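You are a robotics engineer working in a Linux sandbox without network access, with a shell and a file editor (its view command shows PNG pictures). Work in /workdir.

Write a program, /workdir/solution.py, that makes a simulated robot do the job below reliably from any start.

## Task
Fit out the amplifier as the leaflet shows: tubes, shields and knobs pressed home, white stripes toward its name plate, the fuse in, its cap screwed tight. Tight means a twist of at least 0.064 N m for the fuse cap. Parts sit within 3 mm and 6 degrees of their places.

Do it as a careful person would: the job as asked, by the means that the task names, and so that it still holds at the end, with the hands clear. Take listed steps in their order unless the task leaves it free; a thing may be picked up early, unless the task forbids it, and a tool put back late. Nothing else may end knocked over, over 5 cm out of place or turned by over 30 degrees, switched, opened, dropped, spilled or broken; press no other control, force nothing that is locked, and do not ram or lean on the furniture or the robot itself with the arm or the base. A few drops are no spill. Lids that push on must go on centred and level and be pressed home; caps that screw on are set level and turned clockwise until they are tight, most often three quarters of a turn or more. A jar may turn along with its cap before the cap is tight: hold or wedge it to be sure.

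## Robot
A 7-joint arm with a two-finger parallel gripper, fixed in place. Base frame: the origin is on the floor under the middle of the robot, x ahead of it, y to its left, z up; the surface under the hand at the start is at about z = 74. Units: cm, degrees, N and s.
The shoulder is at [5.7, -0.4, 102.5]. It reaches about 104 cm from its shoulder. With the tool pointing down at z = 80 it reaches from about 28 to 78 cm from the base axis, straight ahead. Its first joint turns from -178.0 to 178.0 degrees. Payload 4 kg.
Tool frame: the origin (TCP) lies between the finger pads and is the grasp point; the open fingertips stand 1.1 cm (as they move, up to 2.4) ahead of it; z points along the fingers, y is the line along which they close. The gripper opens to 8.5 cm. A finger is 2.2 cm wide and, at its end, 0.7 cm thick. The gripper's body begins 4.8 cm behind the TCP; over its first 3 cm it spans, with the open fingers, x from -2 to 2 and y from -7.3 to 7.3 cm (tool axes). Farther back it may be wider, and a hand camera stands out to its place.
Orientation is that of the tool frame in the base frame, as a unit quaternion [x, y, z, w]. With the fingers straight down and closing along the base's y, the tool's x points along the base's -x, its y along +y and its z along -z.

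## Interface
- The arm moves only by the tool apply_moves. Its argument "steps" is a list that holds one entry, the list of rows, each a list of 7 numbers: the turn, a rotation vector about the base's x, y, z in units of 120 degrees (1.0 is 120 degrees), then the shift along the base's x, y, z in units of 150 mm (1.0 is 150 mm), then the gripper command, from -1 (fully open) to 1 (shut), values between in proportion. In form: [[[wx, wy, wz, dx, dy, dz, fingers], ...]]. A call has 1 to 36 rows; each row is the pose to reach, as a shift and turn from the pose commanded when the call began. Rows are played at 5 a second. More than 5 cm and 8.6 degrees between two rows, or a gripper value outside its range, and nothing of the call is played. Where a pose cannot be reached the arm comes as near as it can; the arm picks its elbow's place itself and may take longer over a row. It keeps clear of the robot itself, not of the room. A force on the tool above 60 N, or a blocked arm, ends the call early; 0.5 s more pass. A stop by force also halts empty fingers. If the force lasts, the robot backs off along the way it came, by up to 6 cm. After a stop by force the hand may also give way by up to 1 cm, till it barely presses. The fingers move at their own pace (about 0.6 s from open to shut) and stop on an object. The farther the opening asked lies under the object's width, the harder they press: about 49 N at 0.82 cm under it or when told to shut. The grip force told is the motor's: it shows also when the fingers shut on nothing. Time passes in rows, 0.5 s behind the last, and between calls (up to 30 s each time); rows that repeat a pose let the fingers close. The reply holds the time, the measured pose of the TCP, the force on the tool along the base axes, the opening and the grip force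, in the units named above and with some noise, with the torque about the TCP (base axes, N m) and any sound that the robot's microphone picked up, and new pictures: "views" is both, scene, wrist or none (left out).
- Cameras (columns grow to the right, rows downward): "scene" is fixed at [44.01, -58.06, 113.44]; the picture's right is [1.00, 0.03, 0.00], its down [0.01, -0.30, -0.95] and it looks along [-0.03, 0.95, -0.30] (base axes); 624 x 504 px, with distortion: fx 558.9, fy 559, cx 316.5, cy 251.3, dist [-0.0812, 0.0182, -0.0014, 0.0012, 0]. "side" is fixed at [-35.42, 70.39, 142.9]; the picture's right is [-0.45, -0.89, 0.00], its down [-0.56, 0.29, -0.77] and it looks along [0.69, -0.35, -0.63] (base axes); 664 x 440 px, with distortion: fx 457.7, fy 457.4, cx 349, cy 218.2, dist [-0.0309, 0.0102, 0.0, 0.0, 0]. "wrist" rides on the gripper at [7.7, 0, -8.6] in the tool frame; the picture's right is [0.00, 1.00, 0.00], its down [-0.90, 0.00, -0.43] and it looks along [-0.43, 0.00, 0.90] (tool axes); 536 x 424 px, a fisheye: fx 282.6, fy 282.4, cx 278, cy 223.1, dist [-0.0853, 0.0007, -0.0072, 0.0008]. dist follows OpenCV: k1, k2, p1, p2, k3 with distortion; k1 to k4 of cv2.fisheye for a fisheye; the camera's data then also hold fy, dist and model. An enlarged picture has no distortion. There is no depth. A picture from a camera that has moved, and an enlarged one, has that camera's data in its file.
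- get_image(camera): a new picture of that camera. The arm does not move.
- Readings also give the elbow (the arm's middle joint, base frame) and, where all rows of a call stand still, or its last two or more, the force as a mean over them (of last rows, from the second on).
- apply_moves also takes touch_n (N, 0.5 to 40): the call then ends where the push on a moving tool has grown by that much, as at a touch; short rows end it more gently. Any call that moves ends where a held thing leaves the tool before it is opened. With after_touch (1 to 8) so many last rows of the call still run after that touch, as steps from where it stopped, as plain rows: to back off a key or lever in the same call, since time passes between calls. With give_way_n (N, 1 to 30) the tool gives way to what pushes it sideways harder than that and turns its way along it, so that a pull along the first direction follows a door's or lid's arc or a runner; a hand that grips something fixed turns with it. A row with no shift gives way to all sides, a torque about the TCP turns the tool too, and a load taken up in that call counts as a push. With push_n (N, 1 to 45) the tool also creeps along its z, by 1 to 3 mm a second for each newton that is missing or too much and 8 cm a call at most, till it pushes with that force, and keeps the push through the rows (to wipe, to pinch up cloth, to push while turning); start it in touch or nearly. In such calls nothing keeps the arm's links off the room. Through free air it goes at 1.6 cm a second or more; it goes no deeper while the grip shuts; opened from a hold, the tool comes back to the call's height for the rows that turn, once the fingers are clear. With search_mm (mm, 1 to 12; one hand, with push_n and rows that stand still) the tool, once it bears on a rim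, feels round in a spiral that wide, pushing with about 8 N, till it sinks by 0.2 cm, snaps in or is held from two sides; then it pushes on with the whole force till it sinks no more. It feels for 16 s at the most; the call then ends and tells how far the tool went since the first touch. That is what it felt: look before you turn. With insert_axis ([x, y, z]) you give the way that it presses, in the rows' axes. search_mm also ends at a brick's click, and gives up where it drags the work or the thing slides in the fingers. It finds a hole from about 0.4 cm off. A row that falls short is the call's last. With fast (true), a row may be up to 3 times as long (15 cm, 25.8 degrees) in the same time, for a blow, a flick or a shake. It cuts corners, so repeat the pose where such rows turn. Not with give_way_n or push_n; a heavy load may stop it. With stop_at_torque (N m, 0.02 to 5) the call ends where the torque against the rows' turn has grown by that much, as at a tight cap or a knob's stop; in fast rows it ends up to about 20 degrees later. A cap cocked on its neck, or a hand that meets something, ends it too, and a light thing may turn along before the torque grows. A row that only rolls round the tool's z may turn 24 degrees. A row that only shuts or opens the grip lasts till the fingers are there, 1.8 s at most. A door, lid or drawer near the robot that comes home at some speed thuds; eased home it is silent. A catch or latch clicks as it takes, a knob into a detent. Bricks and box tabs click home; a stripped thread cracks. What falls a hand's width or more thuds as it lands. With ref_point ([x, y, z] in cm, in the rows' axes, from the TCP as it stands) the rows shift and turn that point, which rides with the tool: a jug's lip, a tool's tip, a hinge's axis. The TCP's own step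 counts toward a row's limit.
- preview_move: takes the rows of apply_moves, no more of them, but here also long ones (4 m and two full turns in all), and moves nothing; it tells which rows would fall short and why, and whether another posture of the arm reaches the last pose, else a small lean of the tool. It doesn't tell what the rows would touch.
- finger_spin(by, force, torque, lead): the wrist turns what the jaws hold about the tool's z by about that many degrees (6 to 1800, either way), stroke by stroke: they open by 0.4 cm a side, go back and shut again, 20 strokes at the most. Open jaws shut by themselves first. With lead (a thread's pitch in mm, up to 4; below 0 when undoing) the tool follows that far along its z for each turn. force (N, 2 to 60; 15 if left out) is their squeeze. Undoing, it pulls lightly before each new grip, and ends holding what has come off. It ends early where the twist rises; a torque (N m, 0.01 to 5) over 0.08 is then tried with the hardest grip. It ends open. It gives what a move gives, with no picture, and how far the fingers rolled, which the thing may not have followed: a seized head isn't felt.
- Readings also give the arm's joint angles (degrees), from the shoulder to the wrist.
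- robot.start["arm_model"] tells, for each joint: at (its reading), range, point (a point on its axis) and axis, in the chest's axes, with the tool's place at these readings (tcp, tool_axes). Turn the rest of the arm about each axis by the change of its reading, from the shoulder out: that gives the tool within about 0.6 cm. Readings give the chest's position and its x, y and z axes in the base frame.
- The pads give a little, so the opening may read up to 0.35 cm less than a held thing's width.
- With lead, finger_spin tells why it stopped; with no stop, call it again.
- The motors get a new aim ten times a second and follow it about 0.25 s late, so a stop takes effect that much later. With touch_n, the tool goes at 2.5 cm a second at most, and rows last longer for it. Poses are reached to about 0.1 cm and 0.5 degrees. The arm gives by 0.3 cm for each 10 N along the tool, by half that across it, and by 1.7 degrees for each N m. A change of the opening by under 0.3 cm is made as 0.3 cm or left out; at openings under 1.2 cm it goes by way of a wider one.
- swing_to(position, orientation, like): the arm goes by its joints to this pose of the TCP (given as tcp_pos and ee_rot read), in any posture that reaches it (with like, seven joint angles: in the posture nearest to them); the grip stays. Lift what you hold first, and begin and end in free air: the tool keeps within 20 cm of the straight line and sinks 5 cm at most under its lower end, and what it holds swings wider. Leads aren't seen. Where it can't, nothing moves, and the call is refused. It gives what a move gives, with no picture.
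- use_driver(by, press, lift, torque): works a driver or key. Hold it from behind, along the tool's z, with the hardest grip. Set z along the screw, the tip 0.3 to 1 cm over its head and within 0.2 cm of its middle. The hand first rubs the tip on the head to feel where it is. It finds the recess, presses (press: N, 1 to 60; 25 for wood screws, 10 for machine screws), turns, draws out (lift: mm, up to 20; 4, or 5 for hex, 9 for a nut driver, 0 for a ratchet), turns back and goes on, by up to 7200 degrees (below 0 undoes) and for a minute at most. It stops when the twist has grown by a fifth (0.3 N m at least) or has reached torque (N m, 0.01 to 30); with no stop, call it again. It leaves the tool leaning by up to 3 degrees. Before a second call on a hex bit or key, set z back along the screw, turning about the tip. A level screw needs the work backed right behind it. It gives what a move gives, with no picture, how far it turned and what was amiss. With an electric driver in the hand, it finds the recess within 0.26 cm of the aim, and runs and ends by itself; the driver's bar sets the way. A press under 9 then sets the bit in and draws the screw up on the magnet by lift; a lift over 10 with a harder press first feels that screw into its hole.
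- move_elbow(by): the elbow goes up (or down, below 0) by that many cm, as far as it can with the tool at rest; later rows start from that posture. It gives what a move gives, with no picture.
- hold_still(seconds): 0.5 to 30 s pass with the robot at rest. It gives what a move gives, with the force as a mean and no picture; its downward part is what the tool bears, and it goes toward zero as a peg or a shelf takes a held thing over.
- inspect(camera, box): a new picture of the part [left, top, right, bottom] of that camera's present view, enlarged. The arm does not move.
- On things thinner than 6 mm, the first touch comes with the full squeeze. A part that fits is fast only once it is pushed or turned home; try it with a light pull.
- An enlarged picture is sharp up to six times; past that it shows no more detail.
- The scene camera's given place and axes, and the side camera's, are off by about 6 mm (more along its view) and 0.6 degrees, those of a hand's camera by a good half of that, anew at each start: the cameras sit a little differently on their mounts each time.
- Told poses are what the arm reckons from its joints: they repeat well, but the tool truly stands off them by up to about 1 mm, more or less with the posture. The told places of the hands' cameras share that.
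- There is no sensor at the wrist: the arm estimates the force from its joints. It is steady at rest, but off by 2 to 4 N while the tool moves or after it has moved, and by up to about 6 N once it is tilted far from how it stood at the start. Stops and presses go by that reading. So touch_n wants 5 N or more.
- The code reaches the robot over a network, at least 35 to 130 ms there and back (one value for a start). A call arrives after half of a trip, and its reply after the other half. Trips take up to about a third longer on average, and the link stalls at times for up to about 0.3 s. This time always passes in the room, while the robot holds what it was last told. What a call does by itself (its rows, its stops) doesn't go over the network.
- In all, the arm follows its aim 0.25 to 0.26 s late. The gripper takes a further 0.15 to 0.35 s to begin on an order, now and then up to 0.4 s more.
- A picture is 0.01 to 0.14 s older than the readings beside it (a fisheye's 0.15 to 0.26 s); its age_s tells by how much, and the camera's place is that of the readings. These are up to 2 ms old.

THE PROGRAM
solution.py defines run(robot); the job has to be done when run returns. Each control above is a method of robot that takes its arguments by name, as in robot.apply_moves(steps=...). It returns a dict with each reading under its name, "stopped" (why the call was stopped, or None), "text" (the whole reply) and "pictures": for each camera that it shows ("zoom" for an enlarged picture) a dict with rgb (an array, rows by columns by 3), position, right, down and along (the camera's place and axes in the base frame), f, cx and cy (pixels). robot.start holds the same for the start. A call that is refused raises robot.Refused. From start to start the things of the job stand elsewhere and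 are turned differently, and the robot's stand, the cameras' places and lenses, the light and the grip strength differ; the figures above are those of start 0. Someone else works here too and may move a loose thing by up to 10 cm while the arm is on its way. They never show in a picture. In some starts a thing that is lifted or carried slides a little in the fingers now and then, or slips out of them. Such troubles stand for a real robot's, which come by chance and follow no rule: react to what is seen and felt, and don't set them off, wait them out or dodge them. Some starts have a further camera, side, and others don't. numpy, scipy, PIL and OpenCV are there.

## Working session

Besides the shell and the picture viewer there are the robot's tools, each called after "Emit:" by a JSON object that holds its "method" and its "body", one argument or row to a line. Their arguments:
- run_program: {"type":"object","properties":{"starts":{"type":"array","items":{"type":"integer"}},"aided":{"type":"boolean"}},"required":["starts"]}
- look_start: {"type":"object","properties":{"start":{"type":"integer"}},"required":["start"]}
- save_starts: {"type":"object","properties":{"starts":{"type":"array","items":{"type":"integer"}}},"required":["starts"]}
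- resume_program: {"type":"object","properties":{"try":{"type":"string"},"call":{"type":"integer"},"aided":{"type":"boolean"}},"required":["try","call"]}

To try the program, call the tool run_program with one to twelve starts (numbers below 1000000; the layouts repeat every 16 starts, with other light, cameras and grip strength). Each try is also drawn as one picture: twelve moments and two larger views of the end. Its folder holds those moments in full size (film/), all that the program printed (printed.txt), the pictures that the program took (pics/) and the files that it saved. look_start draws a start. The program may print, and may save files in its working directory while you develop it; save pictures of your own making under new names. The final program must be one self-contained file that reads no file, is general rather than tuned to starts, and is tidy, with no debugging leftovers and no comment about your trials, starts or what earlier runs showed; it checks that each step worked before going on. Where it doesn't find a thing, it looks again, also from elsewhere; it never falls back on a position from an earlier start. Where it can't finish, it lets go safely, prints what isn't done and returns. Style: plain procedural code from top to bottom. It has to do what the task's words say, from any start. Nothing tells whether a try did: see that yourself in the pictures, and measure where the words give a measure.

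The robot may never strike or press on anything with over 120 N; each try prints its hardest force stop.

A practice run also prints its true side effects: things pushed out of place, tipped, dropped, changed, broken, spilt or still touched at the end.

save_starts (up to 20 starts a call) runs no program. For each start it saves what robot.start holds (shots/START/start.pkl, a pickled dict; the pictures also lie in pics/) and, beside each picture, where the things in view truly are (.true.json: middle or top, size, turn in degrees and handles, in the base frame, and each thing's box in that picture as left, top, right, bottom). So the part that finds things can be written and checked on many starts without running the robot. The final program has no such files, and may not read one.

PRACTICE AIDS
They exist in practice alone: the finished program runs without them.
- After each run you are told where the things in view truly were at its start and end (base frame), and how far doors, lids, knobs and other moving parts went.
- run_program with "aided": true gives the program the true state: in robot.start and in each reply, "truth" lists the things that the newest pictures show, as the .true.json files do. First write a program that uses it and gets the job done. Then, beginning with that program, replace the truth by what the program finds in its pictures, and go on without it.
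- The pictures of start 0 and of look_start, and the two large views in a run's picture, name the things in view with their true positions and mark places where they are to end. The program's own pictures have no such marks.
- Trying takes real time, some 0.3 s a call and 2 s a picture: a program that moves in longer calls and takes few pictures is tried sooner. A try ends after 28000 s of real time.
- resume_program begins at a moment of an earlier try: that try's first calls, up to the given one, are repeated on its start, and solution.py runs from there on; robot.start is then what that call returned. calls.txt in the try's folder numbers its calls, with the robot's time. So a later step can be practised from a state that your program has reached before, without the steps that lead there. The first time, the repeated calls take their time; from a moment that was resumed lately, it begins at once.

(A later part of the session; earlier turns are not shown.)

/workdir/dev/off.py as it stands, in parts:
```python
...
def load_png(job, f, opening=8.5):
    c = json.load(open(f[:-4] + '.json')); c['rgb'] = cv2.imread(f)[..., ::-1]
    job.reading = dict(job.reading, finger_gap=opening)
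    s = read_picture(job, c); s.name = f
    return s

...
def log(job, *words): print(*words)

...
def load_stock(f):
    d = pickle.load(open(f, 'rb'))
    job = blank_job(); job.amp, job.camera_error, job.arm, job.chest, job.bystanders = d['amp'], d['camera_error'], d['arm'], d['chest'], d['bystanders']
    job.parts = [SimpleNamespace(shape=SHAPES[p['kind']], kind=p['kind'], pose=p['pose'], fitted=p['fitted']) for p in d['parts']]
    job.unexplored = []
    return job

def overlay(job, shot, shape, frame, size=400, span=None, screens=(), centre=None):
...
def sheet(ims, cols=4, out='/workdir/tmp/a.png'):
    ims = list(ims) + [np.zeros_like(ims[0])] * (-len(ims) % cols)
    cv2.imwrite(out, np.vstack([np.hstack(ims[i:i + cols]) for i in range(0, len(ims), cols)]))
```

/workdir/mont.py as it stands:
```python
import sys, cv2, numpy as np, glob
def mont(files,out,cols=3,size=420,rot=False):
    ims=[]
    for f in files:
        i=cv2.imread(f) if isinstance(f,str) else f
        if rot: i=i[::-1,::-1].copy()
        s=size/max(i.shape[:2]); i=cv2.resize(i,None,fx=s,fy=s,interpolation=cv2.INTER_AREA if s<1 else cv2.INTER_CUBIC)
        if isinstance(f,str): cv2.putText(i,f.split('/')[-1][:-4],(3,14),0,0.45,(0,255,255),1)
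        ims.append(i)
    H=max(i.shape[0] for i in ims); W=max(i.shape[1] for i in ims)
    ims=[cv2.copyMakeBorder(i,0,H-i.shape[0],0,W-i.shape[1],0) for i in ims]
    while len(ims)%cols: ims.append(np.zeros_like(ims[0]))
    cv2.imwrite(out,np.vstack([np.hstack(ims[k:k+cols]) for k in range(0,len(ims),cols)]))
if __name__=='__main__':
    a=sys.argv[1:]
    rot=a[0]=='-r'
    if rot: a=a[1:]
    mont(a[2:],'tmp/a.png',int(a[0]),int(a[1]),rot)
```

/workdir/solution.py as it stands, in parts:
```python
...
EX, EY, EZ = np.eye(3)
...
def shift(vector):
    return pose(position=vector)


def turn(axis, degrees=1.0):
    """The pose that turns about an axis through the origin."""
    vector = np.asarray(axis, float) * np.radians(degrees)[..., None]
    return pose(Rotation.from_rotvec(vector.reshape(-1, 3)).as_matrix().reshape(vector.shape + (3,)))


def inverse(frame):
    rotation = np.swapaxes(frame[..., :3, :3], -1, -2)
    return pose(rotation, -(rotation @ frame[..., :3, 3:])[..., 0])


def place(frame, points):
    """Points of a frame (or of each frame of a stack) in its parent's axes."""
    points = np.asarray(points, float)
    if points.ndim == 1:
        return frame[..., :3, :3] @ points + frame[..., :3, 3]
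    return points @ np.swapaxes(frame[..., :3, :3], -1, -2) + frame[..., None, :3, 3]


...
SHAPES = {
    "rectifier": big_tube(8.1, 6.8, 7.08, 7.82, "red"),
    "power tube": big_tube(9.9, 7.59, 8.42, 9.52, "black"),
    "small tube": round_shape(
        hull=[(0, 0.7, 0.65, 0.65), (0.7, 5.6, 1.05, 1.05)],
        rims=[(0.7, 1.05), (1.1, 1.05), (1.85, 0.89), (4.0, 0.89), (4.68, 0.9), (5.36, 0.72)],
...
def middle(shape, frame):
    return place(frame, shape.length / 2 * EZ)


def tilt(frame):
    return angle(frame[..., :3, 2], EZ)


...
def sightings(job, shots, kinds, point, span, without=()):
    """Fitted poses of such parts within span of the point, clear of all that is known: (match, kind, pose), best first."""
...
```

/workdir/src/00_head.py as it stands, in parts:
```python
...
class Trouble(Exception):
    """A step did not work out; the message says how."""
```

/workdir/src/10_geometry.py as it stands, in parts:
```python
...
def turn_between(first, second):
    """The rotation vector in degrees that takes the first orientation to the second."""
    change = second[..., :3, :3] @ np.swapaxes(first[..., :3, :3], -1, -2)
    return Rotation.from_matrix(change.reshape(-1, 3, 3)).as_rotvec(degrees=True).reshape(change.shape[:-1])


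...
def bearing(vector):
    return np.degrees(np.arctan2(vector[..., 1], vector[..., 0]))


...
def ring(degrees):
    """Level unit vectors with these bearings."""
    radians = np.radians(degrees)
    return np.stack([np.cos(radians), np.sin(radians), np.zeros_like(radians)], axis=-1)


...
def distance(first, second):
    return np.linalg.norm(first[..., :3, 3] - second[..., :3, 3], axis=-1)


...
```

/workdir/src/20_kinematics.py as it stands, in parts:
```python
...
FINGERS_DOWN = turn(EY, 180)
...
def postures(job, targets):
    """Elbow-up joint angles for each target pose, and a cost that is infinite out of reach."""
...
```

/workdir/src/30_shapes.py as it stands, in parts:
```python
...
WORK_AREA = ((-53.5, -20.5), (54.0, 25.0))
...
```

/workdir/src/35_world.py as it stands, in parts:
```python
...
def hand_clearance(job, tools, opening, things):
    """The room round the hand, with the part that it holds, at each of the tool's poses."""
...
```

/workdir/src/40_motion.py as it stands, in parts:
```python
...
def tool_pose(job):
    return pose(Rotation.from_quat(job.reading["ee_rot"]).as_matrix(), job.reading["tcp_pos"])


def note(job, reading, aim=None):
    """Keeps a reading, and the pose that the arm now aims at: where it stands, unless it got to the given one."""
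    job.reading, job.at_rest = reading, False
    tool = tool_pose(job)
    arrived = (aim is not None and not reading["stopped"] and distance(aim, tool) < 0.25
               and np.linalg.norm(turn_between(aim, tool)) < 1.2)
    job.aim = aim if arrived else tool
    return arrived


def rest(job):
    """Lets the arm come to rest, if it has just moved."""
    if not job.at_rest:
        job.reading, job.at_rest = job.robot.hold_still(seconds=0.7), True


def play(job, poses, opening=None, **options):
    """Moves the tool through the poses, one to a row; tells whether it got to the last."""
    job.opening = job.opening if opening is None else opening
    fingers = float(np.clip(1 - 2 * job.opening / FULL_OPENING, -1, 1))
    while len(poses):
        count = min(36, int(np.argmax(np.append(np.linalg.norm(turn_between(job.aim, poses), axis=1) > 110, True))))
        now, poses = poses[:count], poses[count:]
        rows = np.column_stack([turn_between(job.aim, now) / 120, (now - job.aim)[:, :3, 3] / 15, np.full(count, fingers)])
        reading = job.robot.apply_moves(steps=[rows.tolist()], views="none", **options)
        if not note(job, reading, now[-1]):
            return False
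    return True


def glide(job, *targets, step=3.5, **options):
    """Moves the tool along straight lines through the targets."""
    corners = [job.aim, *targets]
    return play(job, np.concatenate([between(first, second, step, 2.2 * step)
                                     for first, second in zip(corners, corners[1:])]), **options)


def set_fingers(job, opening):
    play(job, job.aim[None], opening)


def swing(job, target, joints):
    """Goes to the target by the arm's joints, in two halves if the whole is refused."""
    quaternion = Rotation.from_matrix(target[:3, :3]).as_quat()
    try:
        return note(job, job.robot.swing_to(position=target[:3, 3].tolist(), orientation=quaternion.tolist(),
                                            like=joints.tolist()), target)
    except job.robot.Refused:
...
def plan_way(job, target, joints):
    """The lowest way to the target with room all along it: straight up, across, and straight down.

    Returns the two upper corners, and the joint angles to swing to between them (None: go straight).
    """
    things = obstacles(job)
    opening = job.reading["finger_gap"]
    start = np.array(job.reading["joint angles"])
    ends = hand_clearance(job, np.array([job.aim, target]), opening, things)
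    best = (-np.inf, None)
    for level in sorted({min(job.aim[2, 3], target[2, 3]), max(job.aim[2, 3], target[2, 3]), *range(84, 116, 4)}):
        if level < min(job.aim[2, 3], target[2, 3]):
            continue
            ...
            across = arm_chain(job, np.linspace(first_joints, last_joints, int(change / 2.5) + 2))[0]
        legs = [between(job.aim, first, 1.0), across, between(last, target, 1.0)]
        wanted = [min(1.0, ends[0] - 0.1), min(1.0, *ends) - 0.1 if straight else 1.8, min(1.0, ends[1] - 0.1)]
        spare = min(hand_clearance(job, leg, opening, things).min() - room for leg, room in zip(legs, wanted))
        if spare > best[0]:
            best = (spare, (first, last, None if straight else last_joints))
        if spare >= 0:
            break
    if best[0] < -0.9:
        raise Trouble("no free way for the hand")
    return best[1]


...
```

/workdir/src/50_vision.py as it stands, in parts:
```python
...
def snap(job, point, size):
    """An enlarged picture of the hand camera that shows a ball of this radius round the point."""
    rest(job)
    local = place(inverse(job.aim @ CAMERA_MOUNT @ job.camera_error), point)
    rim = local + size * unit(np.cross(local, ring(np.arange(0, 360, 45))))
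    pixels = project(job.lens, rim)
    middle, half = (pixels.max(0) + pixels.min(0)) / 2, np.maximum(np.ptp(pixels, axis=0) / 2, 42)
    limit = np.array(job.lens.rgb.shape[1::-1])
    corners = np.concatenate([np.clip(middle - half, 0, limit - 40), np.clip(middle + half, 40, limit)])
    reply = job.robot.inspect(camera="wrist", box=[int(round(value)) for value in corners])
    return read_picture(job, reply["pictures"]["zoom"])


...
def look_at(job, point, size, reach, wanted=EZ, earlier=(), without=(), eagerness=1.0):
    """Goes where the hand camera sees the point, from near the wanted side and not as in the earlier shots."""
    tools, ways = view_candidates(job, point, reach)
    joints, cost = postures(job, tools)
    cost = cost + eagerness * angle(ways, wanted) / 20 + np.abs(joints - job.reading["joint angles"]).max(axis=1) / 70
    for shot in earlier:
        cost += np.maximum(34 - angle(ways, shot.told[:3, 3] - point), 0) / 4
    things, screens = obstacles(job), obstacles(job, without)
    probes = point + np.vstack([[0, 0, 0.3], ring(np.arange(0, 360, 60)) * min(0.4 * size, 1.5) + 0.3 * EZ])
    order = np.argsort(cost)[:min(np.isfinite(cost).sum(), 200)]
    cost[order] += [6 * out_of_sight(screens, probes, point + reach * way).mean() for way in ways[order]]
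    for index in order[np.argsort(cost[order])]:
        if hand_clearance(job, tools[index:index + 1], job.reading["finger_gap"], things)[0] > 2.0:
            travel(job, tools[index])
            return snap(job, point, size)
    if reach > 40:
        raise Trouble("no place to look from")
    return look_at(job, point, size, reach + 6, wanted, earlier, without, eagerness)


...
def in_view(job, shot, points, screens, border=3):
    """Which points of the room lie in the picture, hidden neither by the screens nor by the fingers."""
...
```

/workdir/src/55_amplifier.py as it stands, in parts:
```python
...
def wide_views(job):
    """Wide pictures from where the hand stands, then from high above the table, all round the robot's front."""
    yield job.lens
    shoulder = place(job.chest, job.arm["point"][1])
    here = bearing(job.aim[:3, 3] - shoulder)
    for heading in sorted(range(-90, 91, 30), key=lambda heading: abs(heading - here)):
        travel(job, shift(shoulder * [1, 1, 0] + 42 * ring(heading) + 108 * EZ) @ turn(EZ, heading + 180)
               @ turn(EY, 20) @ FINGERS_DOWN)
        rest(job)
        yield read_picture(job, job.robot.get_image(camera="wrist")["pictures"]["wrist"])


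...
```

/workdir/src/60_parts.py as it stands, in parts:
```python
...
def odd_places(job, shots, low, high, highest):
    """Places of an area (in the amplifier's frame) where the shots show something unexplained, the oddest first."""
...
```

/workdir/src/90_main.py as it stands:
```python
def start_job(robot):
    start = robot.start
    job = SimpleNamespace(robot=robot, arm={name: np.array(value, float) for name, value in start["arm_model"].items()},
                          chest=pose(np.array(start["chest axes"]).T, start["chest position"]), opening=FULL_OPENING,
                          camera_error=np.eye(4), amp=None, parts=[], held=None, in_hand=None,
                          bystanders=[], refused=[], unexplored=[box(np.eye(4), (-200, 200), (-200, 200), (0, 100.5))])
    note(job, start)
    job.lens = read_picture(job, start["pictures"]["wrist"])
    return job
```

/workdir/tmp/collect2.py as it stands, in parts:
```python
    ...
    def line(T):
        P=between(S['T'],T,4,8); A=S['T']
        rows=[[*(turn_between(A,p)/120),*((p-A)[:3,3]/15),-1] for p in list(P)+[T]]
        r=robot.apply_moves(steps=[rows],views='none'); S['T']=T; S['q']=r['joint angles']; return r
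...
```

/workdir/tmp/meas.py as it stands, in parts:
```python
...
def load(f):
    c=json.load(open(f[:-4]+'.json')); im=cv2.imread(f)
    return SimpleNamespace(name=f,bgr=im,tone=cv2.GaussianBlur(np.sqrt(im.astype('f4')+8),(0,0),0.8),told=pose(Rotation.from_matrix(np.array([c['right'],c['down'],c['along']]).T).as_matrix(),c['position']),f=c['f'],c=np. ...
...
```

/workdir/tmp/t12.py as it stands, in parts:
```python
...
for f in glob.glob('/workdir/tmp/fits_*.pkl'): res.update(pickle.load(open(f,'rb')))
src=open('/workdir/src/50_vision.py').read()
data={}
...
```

```bash
cd /workdir && sed 's/stop: stopped in row [0-9]*: the force on the tool changed.*as far along as the tool got/TOUCH/; s/ T \[[^]]*\]//; s/stop: None//; s/mean force: [^]]*\]//' runs/015_start0/log.txt | cut -c1-200; python3 mont.py 7 230 $(ls runs/015_start0/pics/*.png | tail -49 | awk 'NR<=14 || NR>=29')
```

```text
 150.6 ===== power tube
 161.1 located power tube 0.67 0.05
 161.1 stripe [0.5  0.   1.76]
 161.1 foot [-31.46, -7.54, 75.63] tilt 0.2 az -160 spin 0.6
 161.1 move True 0 1.8
 169.2 last look 0.76 [0.01 0.04 0.  ] [0.1 0.  0. ]
 173.4 at [-0.04  0.03  0.03] [ 0.1  0.1 -0. ] [1.2, -2.9, 0.7]
 176.3 shut 3.2 48.7 [0.4, -1.6, 2.4] [-0.04  0.03  0.04]
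 184.7 held 0.64 foot [0.01 0.02 0.  ] turn [ 0.2 -0.   0. ] now [[0.004, 0.005, -1.0], [-0.062, 0.009, 7.742]]
 190.1 touch [-0.01, 5.54, 80.56] F [0.7, -2.6, 0.4] gap 3.2 TOUCH []
 200.1 pull [(0.24, -1.1), (0.42, -1.3), (0.51, -1.2), (0.67, -0.1), (0.79, -0.3)] {}
 203.0 push 10 [-0.01, 5.54, 80.54] F [-0.7, -1.3, 9.2] gap 3.2  []
 214.0 pull [(0.14, 8.7), (0.15, 6.6), (0.15, 5.1), (0.15, 1.7), (0.16, -0.6)] {}
 216.9 push 15 [0.01, 5.53, 80.54] F [-2.3, 0.0, 13.5] gap 3.2  []
 227.8 pull [(0.14, 13.5), (0.14, 11.9), (0.14, 11.6), (0.14, 7.8), (0.15, 6.3)] {}
 230.7 push 20 [0.02, 5.54, 80.53] F [-2.8, -1.7, 18.8] gap 3.2  []
 241.5 pull [(0.13, 18.8), (0.13, 17.2), (0.13, 15.6), (0.14, 12.2), (0.14, 10.6)] {}
 244.4 push 26 [-0.03, 5.54, 80.43] F [-4.3, -3.6, 26.2] gap 3.2  ['heard: snap']
 255.2 pull [(0.03, 24.5), (0.02, 22.9), (0.02, 21.1), (0.02, 17.9), (0.02, 16.2)] {}
 258.1 push 33 [-0.03, 5.58, 80.42] F [-3.5, -3.8, 32.8] gap 3.2  []
 268.9 pull [(0.02, 32.9), (0.02, 29.6), (0.02, 27.9), (0.02, 26.4), (0.02, 23.0)] {}
 271.8 push 42 [0.01, 5.6, 80.32] F [-7.1, -6.0, 41.7] gap 3.2  []
 282.6 pull [(-0.15, 43.0), (-0.15, 39.6), (-0.15, 38.0), (-0.15, 36.4), (-0.15, 34.7)] {}
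 283.4 end [0.03, 5.61, 80.25] F [-2.8, -1.1, 31.8] gap 3.2  []
 288.0 ===== small tube
 297.0 located small tube 0.65 0.05
 297.0 foot [-24.5, -7.45, 75.92] tilt 0.3 az -35 spin 0.0
 297.0 move True 0 2.0
 306.8 last look 0.7 [ 0.01  0.01 -0.  ] [-0.1 -0.  -0. ]
 310.7 at [0.03 0.04 0.07] [ 0.   0.2 -0. ] [0.2, -1.6, 1.2]
 313.1 shut 2.07 48.6 [-0.4, -1.7, 1.3] [0.02 0.03 0.07]
 318.0 held 0.58 foot [-0.    0.11  0.02] turn [-0.  -0.1  0. ] now [[0.004, -0.003, -1.0], [-0.035, 0.075, 4.322]]
 323.1 touch [-5.52, -1.74, 80.52] F [-0.6, 0.0, 1.9] gap 2.07 TOUCH []
 333.1 pull [(0.25, -0.4), (0.34, 0.6), (0.45, -0.1), (0.65, 0.4), (0.75, -0.9)] {}
 336.0 push 10 [-5.52, -1.76, 80.5] F [1.7, -2.4, 10.0] gap 2.07  []
 346.8 pull [(0.1, 8.0), (0.11, 6.2), (0.11, 2.5), (0.11, 1.5), (0.18, -1.9)] {}
 349.7 push 15 [-5.53, -1.75, 80.51] F [2.2, -3.5, 14.9] gap 2.05  []
 360.5 pull [(0.0, 12.0), (0.0, 10.1), (0.0, 8.1), (0.0, 4.2), (0.0, 2.5)] {}
 363.4 push 20 [-5.5, -1.75, 80.4] F [0.2, -5.9, 20.0] gap 2.05  []
 374.2 pull [(-0.01, 20.0), (-0.01, 15.6), (-0.01, 13.6), (-0.01, 11.8), (-0.01, 7.8)] {}
 377.1 push 26 [-5.5, -1.75, 80.38] F [0.2, -5.9, 27.0] gap 2.05  []
 388.0 pull [(-0.02, 24.9), (-0.02, 23.0), (-0.02, 21.0), (-0.03, 17.1), (-0.03, 15.2)] {}
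 390.9 push 33 [-5.5, -1.74, 80.37] F [-0.8, -7.1, 33.1] gap 2.05  []
 401.7 pull [(-0.03, 33.1), (-0.04, 31.0), (-0.04, 27.2), (-0.04, 25.3), (-0.04, 23.3)] {}
 404.8 push 42 [-5.48, -1.74, 80.35] F [-1.0, -7.4, 41.9] gap 2.05  []
 415.6 pull [(-0.09, 41.5), (-0.09, 37.6), (-0.09, 35.6), (-0.09, 33.6), (-0.1, 29.7)] {}
 416.3 end [-5.48, -1.72, 80.3] F [0.7, -5.0, 31.7] gap 2.05  []
 420.7 ===== shield
 433.2 located shield 0.8 0.1
 433.2 foot [18.36, -13.03, 76.68] tilt 90.3 az -1 spin 179.1
 433.2 move False 45 7.3
 444.1 last look 0.76 [-0.02  0.   -0.  ] [-0.  -0.   0.1]
 447.4 at [-0.03  0.    0.03] [-0.3  0.1  0.1] [0.2, -1.6, 0.6]
 449.9 shut 2.76 48.6 [1.5, -1.4, 0.9] [-0.02  0.    0.05]
 452.1 held 0.8 foot [ 0.03 -0.    0.03] turn [0.4 0.  0.4] now [[0.709, 0.01, -0.706], [-2.703, -0.035, 4.875]]
 463.8 held 0.84 foot [0.05 0.03 0.06] turn [-0.5  0.1 -0.6] now [[0.708, -0.004, -0.706], [-2.655, -0.002, 4.931]]
 464.9 over [39.43, -11.95, 74.35] F [-2.1, -1.2, 2.6] gap 2.76  []
 466.4 down [39.45, -11.91, 74.04] F [-3.2, 0.0, 5.1] gap 2.76  []
 477.8 located shield 0.63 0.04
 477.8 foot [39.48, -11.89, 74.03] tilt 0.1 az -114 spin -49.0
 477.8 move True 0 1.9
 490.0 last look 0.63 [ 0.03 -0.03 -0.  ] [0.1 0.1 0. ]
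 493.9 at [-0.01  0.05  0.03] [ 0.  -0.1 -0.2] [0.0, -0.2, 0.2]
 496.5 shut 2.76 49.2 [0.0, -0.3, 0.2] [-0.01  0.05  0.02]
 504.9 held 0.7 foot [-0.    0.05  0.04] turn [-0.1 -0.2 -0. ] now [[0.006, -0.001, -1.0], [-0.028, 0.093, 5.25]]
 515.8 touch [-5.49, -1.72, 80.36] F [-0.6, -1.2, 2.5] gap 2.76 TOUCH []
 525.8 pull [(0.23, 1.6), (0.35, 0.1), (0.46, 0.9), (0.67, -0.2), (0.75, 0.0)] {}
 528.9 push 10 [-5.5, -1.75, 80.31] F [0.9, 0.2, 9.9] gap 2.76  []
 539.8 pull [(0.11, 10.0), (0.12, 6.2), (0.12, 4.6), (0.12, 3.1), (0.13, 1.5)] {}
 542.7 push 15 [-5.51, -1.73, 80.31] F [0.9, -2.0, 15.2] gap 2.76  []
 553.6 pull [(0.11, 13.4), (0.11, 11.5), (0.11, 9.6), (0.11, 7.7), (0.12, 4.1)] {}
 556.6 push 20 [-5.51, -1.7, 80.3] F [-0.3, -3.3, 21.2] gap 2.76  []
 567.4 pull [(0.1, 21.0), (0.1, 17.6), (0.11, 15.4), (0.11, 13.7), (0.11, 9.9)] {}
 570.4 push 26 [-5.51, -1.69, 80.31] F [-0.6, -2.3, 26.2] gap 2.76  []
 581.4 pull [(0.11, 26.2), (0.11, 22.3), (0.11, 20.4), (0.11, 18.5), (0.12, 14.9)] {}
 584.3 push 33 [-5.51, -1.71, 80.18] F [-2.0, -4.7, 33.7] gap 2.76  ['heard: snap']
 595.1 pull [(-0.02, 33.6), (-0.02, 29.6), (-0.03, 27.3), (-0.03, 25.8), (-0.04, 21.4)] {}
 598.0 push 42 [-5.49, -1.71, 78.03] F [-0.3, -4.4, 39.3] gap 2.76  []
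 603.0 pull [(-2.17, -6.9), (-2.16, -8.9)] {}
 603.7 end [-5.58, -2.11, 80.52] F [2.7, 1.8, 0.2] gap 2.76  ['heard: pop']
 608.9 ===== fuse
 618.1 located fuse 0.72 0.1
 618.1 foot [31.44, -7.38, 75.21] tilt 1.6 az -55 spin 0.0
 618.1 move True 0 4.9
 627.0 last look 0.65 [-0.04 -0.   -0.  ] [ 0. -0. -0.]
 629.7 at [-0.03  0.01  0.09] [0.3 0.3 0. ] [-0.7, -0.3, 0.0]
 632.3 shut 0.6 47.3 [-1.1, 0.2, -0.1] [-0.03  0.01  0.1 ]
 643.1 held 0.46 foot [0.01 0.14 0.01] turn [-0.7  0.2  0. ] now [[-0.005, -0.004, -1.0], [0.012, 0.078, 4.855]]
 651.5 touch [-12.51, -4.97, 80.22] F [-3.2, 2.1, 0.7] gap 0.6 TOUCH []
 661.5 pull [(0.13, 1.2), (0.21, 0.2), (0.42, -0.3), (0.51, 0.6), (0.62, 0.1)] {}
 662.3 end [-12.48, -4.97, 80.2] F [-0.8, 1.0, 2.6] gap 0.6  []
 665.6 ===== knob
 676.0 located knob 0.73 0.06
 676.0 stripe [ 0.89 -0.02 12.03]
 676.0 foot [20.89, -0.44, 75.21] tilt 2.1 az -127 spin 11.0
 676.0 move True 0 4.2
 689.5 last look 0.48 [0.03 0.03 0.  ] [0.  0.  1.2]
 692.4 at [-0.03  0.01  0.06] [ 0.1 -0.1 -0. ] [0.9, -1.7, 0.8]
 694.8 shut 2.07 48.2 [0.9, -1.8, 0.9] [-0.03  0.01  0.06]
 699.5 held 0.75 foot [ 0.03  0.04 -0.01] turn [ 0.8  1.1 -0.2] now [[-0.02, 0.016, -1.0], [-0.001, 0.037, 3.081]]
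 706.1 touch [6.95, -7.12, 80.57] F [-1.4, -1.2, 2.1] gap 2.07 TOUCH []
 716.1 pull [(0.19, 1.8), (0.28, 1.8), (0.4, 0.8), (0.53, 0.7), (0.66, 0.5)] {}
 719.0 push 10 [7.0, -7.14, 80.54] F [-2.7, -0.2, 9.9] gap 2.07  []
 729.8 pull [(0.04, 8.1), (0.04, 6.0), (0.05, 3.9), (0.06, 1.8), (0.1, -0.1)] {}
 732.7 push 15 [6.98, -7.12, 80.43] F [-1.8, 1.4, 15.3] gap 2.07  ['heard: snap']
 743.7 pull [(-0.07, 14.2), (-0.07, 9.9), (-0.07, 7.7), (-0.07, 5.6), (-0.07, 1.2)] {}
 746.6 push 20 [6.99, -7.13, 80.42] F [-1.9, -1.3, 19.5] gap 2.07  []
 757.4 pull [(-0.09, 19.1), (-0.09, 17.0), (-0.1, 12.7), (-0.1, 10.6), (-0.1, 8.5)] {}
 760.4 push 26 [7.0, -7.12, 80.38] F [-2.9, -0.5, 25.1] gap 2.07  []
 771.1 pull [(-0.13, 25.4), (-0.14, 23.0), (-0.14, 18.9), (-0.14, 16.9), (-0.14, 14.7)] {}
 774.1 push 33 [7.01, -7.13, 80.13] F [-3.7, 1.1, 32.9] gap 2.07  []
 784.9 pull [(-0.37, 26.9), (-0.37, 24.3), (-0.37, 22.5), (-0.37, 17.8), (-0.37, 16.2)] {}
 787.8 push 42 [7.02, -7.13, 80.1] F [-4.4, 1.4, 43.2] gap 2.07  []
 798.6 pull [(-0.4, 32.3), (-0.4, 27.7), (-0.4, 26.1), (-0.4, 23.4), (-0.4, 19.1)] {}
 799.3 end [7.04, -7.13, 80.1] F [2.8, 5.1, 17.0] gap 2.07  []
 803.5 ===== fuse cap
 814.3 located fuse cap 0.77 0.04
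 814.3 foot [38.57, 2.79, 77.01] tilt 178.9 az -143 spin -135.0
 814.3 move False 135 9.6
 831.9 last look 0.67 [-0.03 -0.03 -0.  ] [ 0. -0. -0.]
 835.3 at [ 0.02 -0.    0.07] [-0.1 -0.   0.2] [-0.4, -1.2, -0.6]
 837.8 shut 2.28 48.8 [0.1, -2.0, -0.2] [ 0.01 -0.    0.06]
 840.0 held 0.59 foot [ 0.01  0.01 -0.01] turn [0.2 0.6 0.2] now [[-0.701, -0.006, 0.713], [1.111, 0.031, 0.991]]
 850.5 held 0.53 foot [-0.08 -0.09 -0.06] turn [-0.4  1.3 -0.4] now [[-0.684, 0.003, 0.729], [1.032, -0.055, 0.933]]
 851.8 over [42.19, -12.9, 75.48] F [0.6, -1.6, -1.0] gap 2.28  []
 853.4 down [42.18, -12.93, 75.16] F [-2.2, -0.6, 3.9] gap 2.28  []
 868.0 located fuse cap 0.34 0.13
 868.0 foot [42.31, -12.91, 75.18] tilt 91.5 az 142 spin -130.0
 868.0 move False 63 8.9
 878.4 last look 0.22 [0.07 0.01 0.  ] [-0.  -0.   0.5]
```

View /workdir/tmp/a.png

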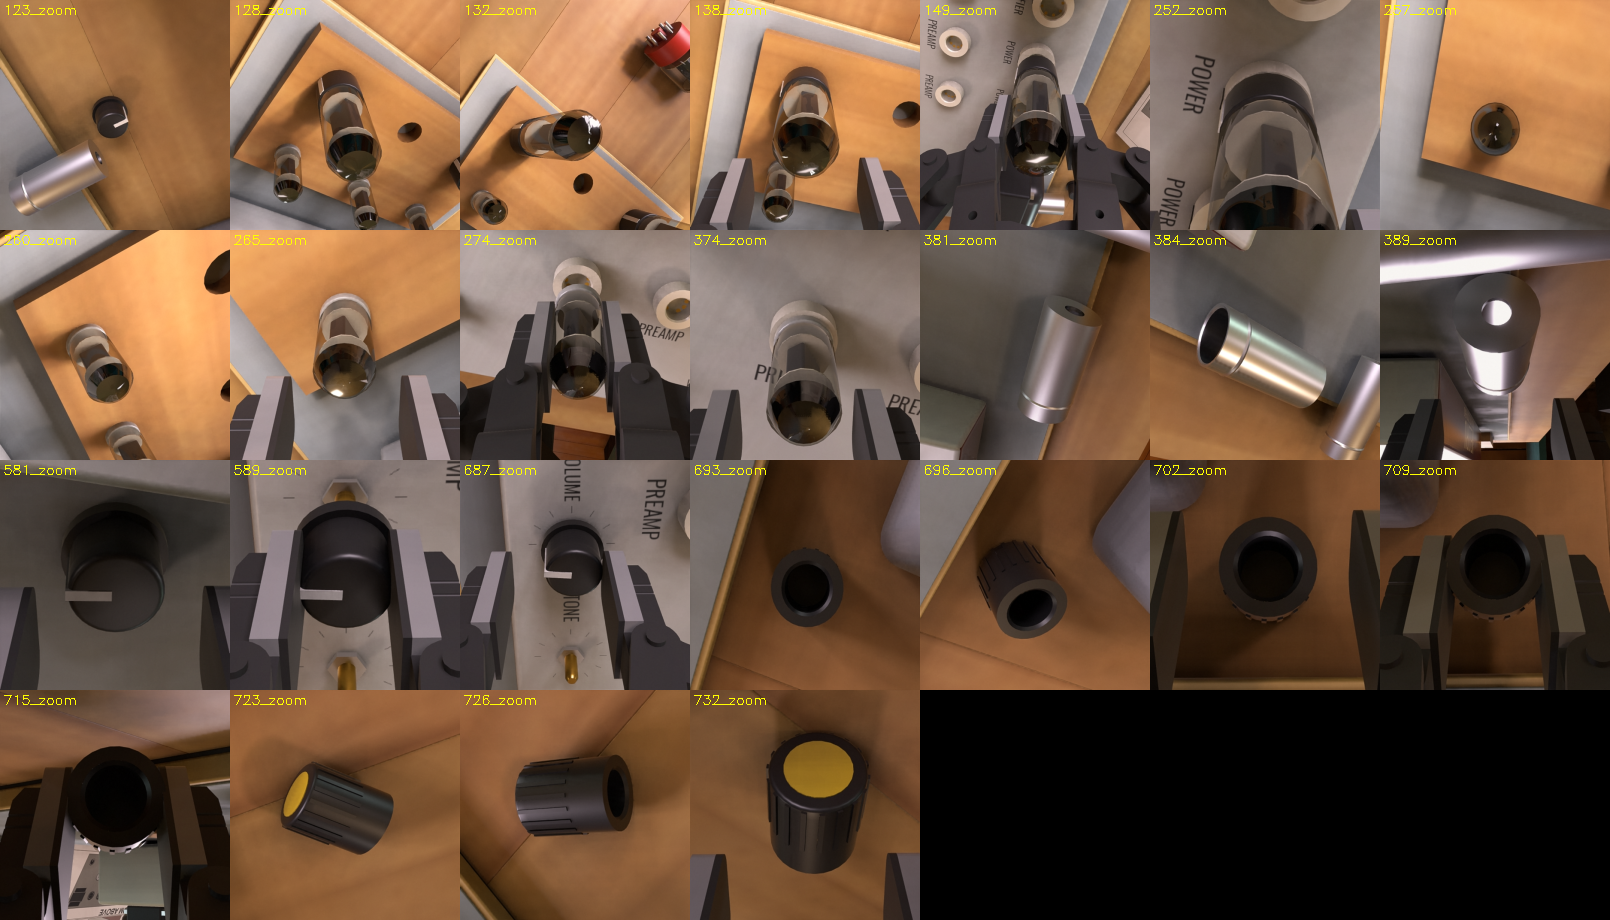

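```bash
cd /workdir
ls -l --time-style=full-iso runs/015_start0/*.pkl runs/015_start0/log.txt runs/015_start0/solution.py | cut -c25-; ls -l --time-style=full-iso runs/013_start0/log.txt runs/013_start0/solution.py runs/014_start0/log.txt| cut -c25-
cat > tmp/c1.py <<'EOF'
exec(open('/workdir/dev/off.py').read())
job=load_stock('runs/011_start0/stock.pkl')
S=[load_png(job,f'runs/015_start0/pics/{n}_zoom.png') for n in (723,726)]
shape=SHAPES['fuse cap']
F=job.amp@shift([42.31,-12.91,75.18])@turn(EZ,142)@turn(EY,91.5)
ims=[overlay(job,s,shape,F) for s in S]
job.parts=[]
t0=time.time();r=sightings(job,S,['fuse cap'],middle(shape,F),2.5);print(time.time()-t0,[(round(m,2),place(inverse(job.amp),f[:3,3]),tilt(f)) for m,k,f in r])
ims+=[overlay(job,s,shape,r[0][2]) for s in S]
sheet(ims)
EOF
python3 tmp/c1.py
```

```text
  10490 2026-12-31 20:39:24.862295477 +0000 runs/015_start0/log.txt
 687933 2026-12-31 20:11:20.670233921 +0000 runs/015_start0/over1.pkl
 687934 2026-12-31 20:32:44.520955274 +0000 runs/015_start0/over11.pkl
 687933 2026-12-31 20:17:21.137201832 +0000 runs/015_start0/over3.pkl
 687933 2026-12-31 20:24:40.469198675 +0000 runs/015_start0/over6.pkl
 687933 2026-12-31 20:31:25.206418341 +0000 runs/015_start0/over9.pkl
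  80635 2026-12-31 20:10:32.035467726 +0000 runs/015_start0/solution.py
  9425 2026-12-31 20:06:58.132167806 +0000 runs/013_start0/log.txt
 78688 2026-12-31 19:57:13.996462613 +0000 runs/013_start0/solution.py
   470 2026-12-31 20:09:34.618230045 +0000 runs/014_start0/log.txt
0.6602201461791992 [(np.float64(0.8), array([ 42.44, -12.68,  75.18]), np.float64(90.0020603165314)), (np.float64(0.52), array([ 40.15, -10.73,  75.18]), np.float64(90.27045219567076)), (np.float64(0.31), array([ 40.52, -12.49,  75.63]), np.float64(98.44974919642308)), (np.float64(0.3), array([ 42.22, -12.46,  76.54]), np.float64(126.93808630392735)), (np.float64(0.08), array([ 40.3 , -10.96,  74.78]), np.float64(54.78297163169739))]
```

View /workdir/tmp/a.png

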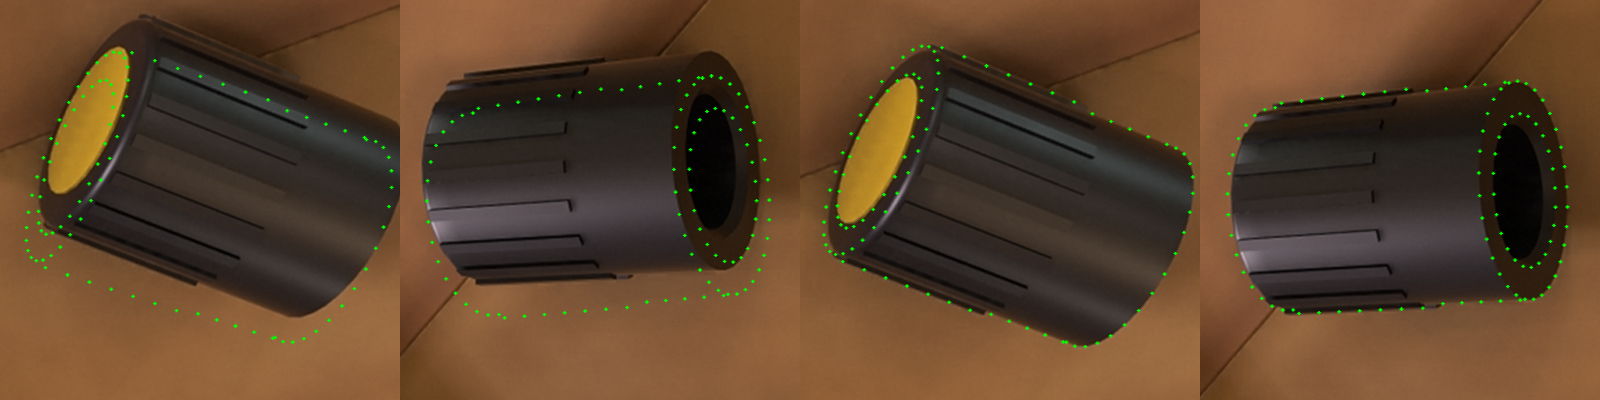

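```bash
cd /workdir && python3 - <<'EOF'
s=open('src/40_motion.py').read()
old=s[s.index('def note('):s.index('def play(')]
new='''def note(job, reading, aim=None):
    """Keeps a reading, its sounds, and the pose that the arm now aims at: where it stands, unless it got to the given one."""
    job.reading, job.at_rest = reading, False
    job.heard += "".join(line for line in reading["text"].splitlines() if line.startswith("heard"))
    tool = tool_pose(job)
    arrived = (aim is not None and not reading["stopped"] and distance(aim, tool) < 0.25
               and np.linalg.norm(turn_between(aim, tool)) < 1.2)
    job.aim = aim if arrived else tool
    return arrived


def rest(job):
    """Lets the arm come to rest, if it has just moved."""
    if not job.at_rest:
        note(job, job.robot.hold_still(seconds=0.6), job.aim)
        job.aim, job.at_rest = job.aim if distance(job.aim, tool_pose(job)) < 0.13 else tool_pose(job), True


'''
s=s.replace(old,new)
s=s.replace('''def set_fingers(job, opening):
    play(job, job.aim[None], opening)
''','''def set_fingers(job, opening):
    if opening != job.opening:
        play(job, job.aim[None], opening)


def push(job, force, rows, **options):
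    """Pushes straight down with this force for so many rows."""
    play(job, np.array([job.aim] * rows), push_n=force, insert_axis=[0, 0, -1], **options)
    job.aim = tool_pose(job)
''')
s=s.replace('''    Returns the two upper corners, and the joint angles to swing to between them (None: go straight).
''','''    Returns the two upper corners and the joint angles to swing to between them (None: go straight), or None.
''')
old=s[s.index('    if best[0] < -0.9:'):]
new='''    return best[1] if best[0] > -0.7 else None


def aloft(job, heading):
    """A pose high over the table, near the robot."""
    shoulder = place(job.chest, job.arm["point"][1])
    return shift(shoulder * [1, 1, 0] + 42 * ring(heading) + 108 * EZ) @ turn(EZ, heading + 180) @ FINGERS_DOWN


def travel(job, target, detour=True):
    """Takes the tool to the target, clear of all that is known."""
    joints, strain = postures(job, target[None])
    for _ in range(3 if np.isfinite(strain[0]) else 0):
        way = plan_way(job, target, joints[0])
        if way is None and detour:
            travel(job, aloft(job, bearing(job.aim[:3, 3])), detour=False)
            way, detour = plan_way(job, target, joints[0]), False
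        if way is None:
            break
        first, last, swing_joints = way
        if swing_joints is None:
            arrived = glide(job, *[corner for corner in (first, last)
                                   if min(distance(corner, job.aim), distance(corner, target)) > 0.01], target)
        else:
            arrived = ((distance(job.aim, first) < 0.01 or glide(job, first)) and swing(job, last, swing_joints)
                       and (distance(last, target) < 0.01 or glide(job, target)))
        if arrived:
            return
        log(job, "short", np.round(distance(job.aim, target), 2), np.round(turn_between(job.aim, target), 1), job.reading["text"].splitlines()[-1])
        if job.reading["stopped"]:
            raise Trouble(f"the arm stopped on its way ({job.reading['stopped']})")
    job.refused.append(target)
    raise Trouble("the hand found no way to a pose")


'''
s=s.replace(old,new)
open('src/40_motion.py','w').write(s)

s=open('src/50_vision.py').read()
s=s.replace('''        if hand_clearance(job, tools[index:index + 1], job.reading["finger_gap"], things)[0] > 2.0:
''','''        if (hand_clearance(job, tools[index:index + 1], job.reading["finger_gap"], things)[0] > 2.0
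                and plan_way(job, tools[index], joints[index])):
''')
s=s.replace('''    if reach > 40:
        raise Trouble("no place to look from")
''','''    if reach > 44:
        raise Trouble("no place to look from")
    travel(job, aloft(job, bearing(job.aim[:3, 3])))
''')
open('src/50_vision.py','w').write(s)

s=open('src/55_amplifier.py').read()
old=s[s.index('    shoulder = place(job.chest, job.arm["point"][1])\n    here'):s.index('        rest(job)\n        yield')]
new='''    here = bearing(job.aim[:3, 3])
    for heading in sorted(range(-90, 91, 30), key=lambda heading: abs(heading - here)):
        travel(job, aloft(job, heading) @ turn(EY, 20))
'''
s=s.replace(old,new)
open('src/55_amplifier.py','w').write(s)
EOF
cat > tmp/d5.py <<'EOF'
exec(open('/workdir/dev/off.py').read())
print(np.allclose(turn(EY,20)@FINGERS_DOWN, FINGERS_DOWN@turn(EY,20)))
job=load_stock('runs/011_start5/stock.pkl')
files=sorted(glob.glob('runs/011_start5/pics/*zoom.png'))
shots=[load_png(job,x) for x in files]
c=np.array([37.8,25.6,76.8])
job.parts=[p for p in job.parts]
print([(round(d,2),place(inverse(job.amp),s)) for d,s in odd_places(job,shots[6:16],*WORK_AREA,78)[:8]], place(inverse(job.amp),c))
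S=[s for s in shots[19:] if in_view(job,s,c[None],[],border=60)[0]]
print([s.name[-12:] for s in S])
r=sightings(job,S[:2],['power tube'],c,2); print([(round(m,2),middle(SHAPES[k],f),tilt(f)) for m,k,f in r])
sheet([overlay(job,s,SHAPES['power tube'],r[0][2]) for s in S[:4]])
EOF
sed -i 's/camera_error=np.eye(4), amp=None,/camera_error=np.eye(4), heard="", amp=None,/' src/90_main.py; python3 -c "
import pickle; s=pickle.load(open('/workdir/shots/0/start.pkl','rb')); print(list(s.keys()))"; python3 tmp/d5.py
```

```text
['stopped', 'text', 't', 'tcp_pos', 'ee_rot', 'wrist_force', 'ft_torque', 'finger_gap', 'grasp_force', 'joint angles', 'elbow', 'chest position', 'chest axes', 'pictures', 'arm_model']
True
[(np.float64(0.81), array([ 22.4 , -15.1 ,  75.01])), (np.float64(0.8), array([-13.3 , -12.4 ,  76.21])), (np.float64(0.79), array([-20.2 , -15.1 ,  75.01])), (np.float64(0.64), array([ 25.7 , -13.  ,  76.21])), (np.float64(0.52), array([20.3 , 11.3 , 76.21])), (np.float64(0.49), array([26.3 ,  1.7 , 76.21])), (np.float64(0.49), array([17.3 , 14.6 , 75.01])), (np.float64(0.48), array([29.6 , -7.6 , 76.21]))] [-16.49 -13.65  76.81]
['123_zoom.png', '126_zoom.png', '130_zoom.png', '133_zoom.png', '205_zoom.png', '209_zoom.png']
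[(np.float64(0.64), array([37.71, 25.71, 76.75]), np.float64(89.79988302613009)), (np.float64(0.11), array([40.48, 27.43, 77.63]), np.float64(68.85821970605986)), (np.float64(0.09), array([38.52, 26.06, 77.09]), np.float64(103.54870493950678)), (np.float64(0.03), array([37.62, 26.2 , 76.62]), np.float64(76.84288576935553)), (np.float64(-0.0), array([37.84, 21.22, 77.95]), np.float64(72.72202968082031))]
```

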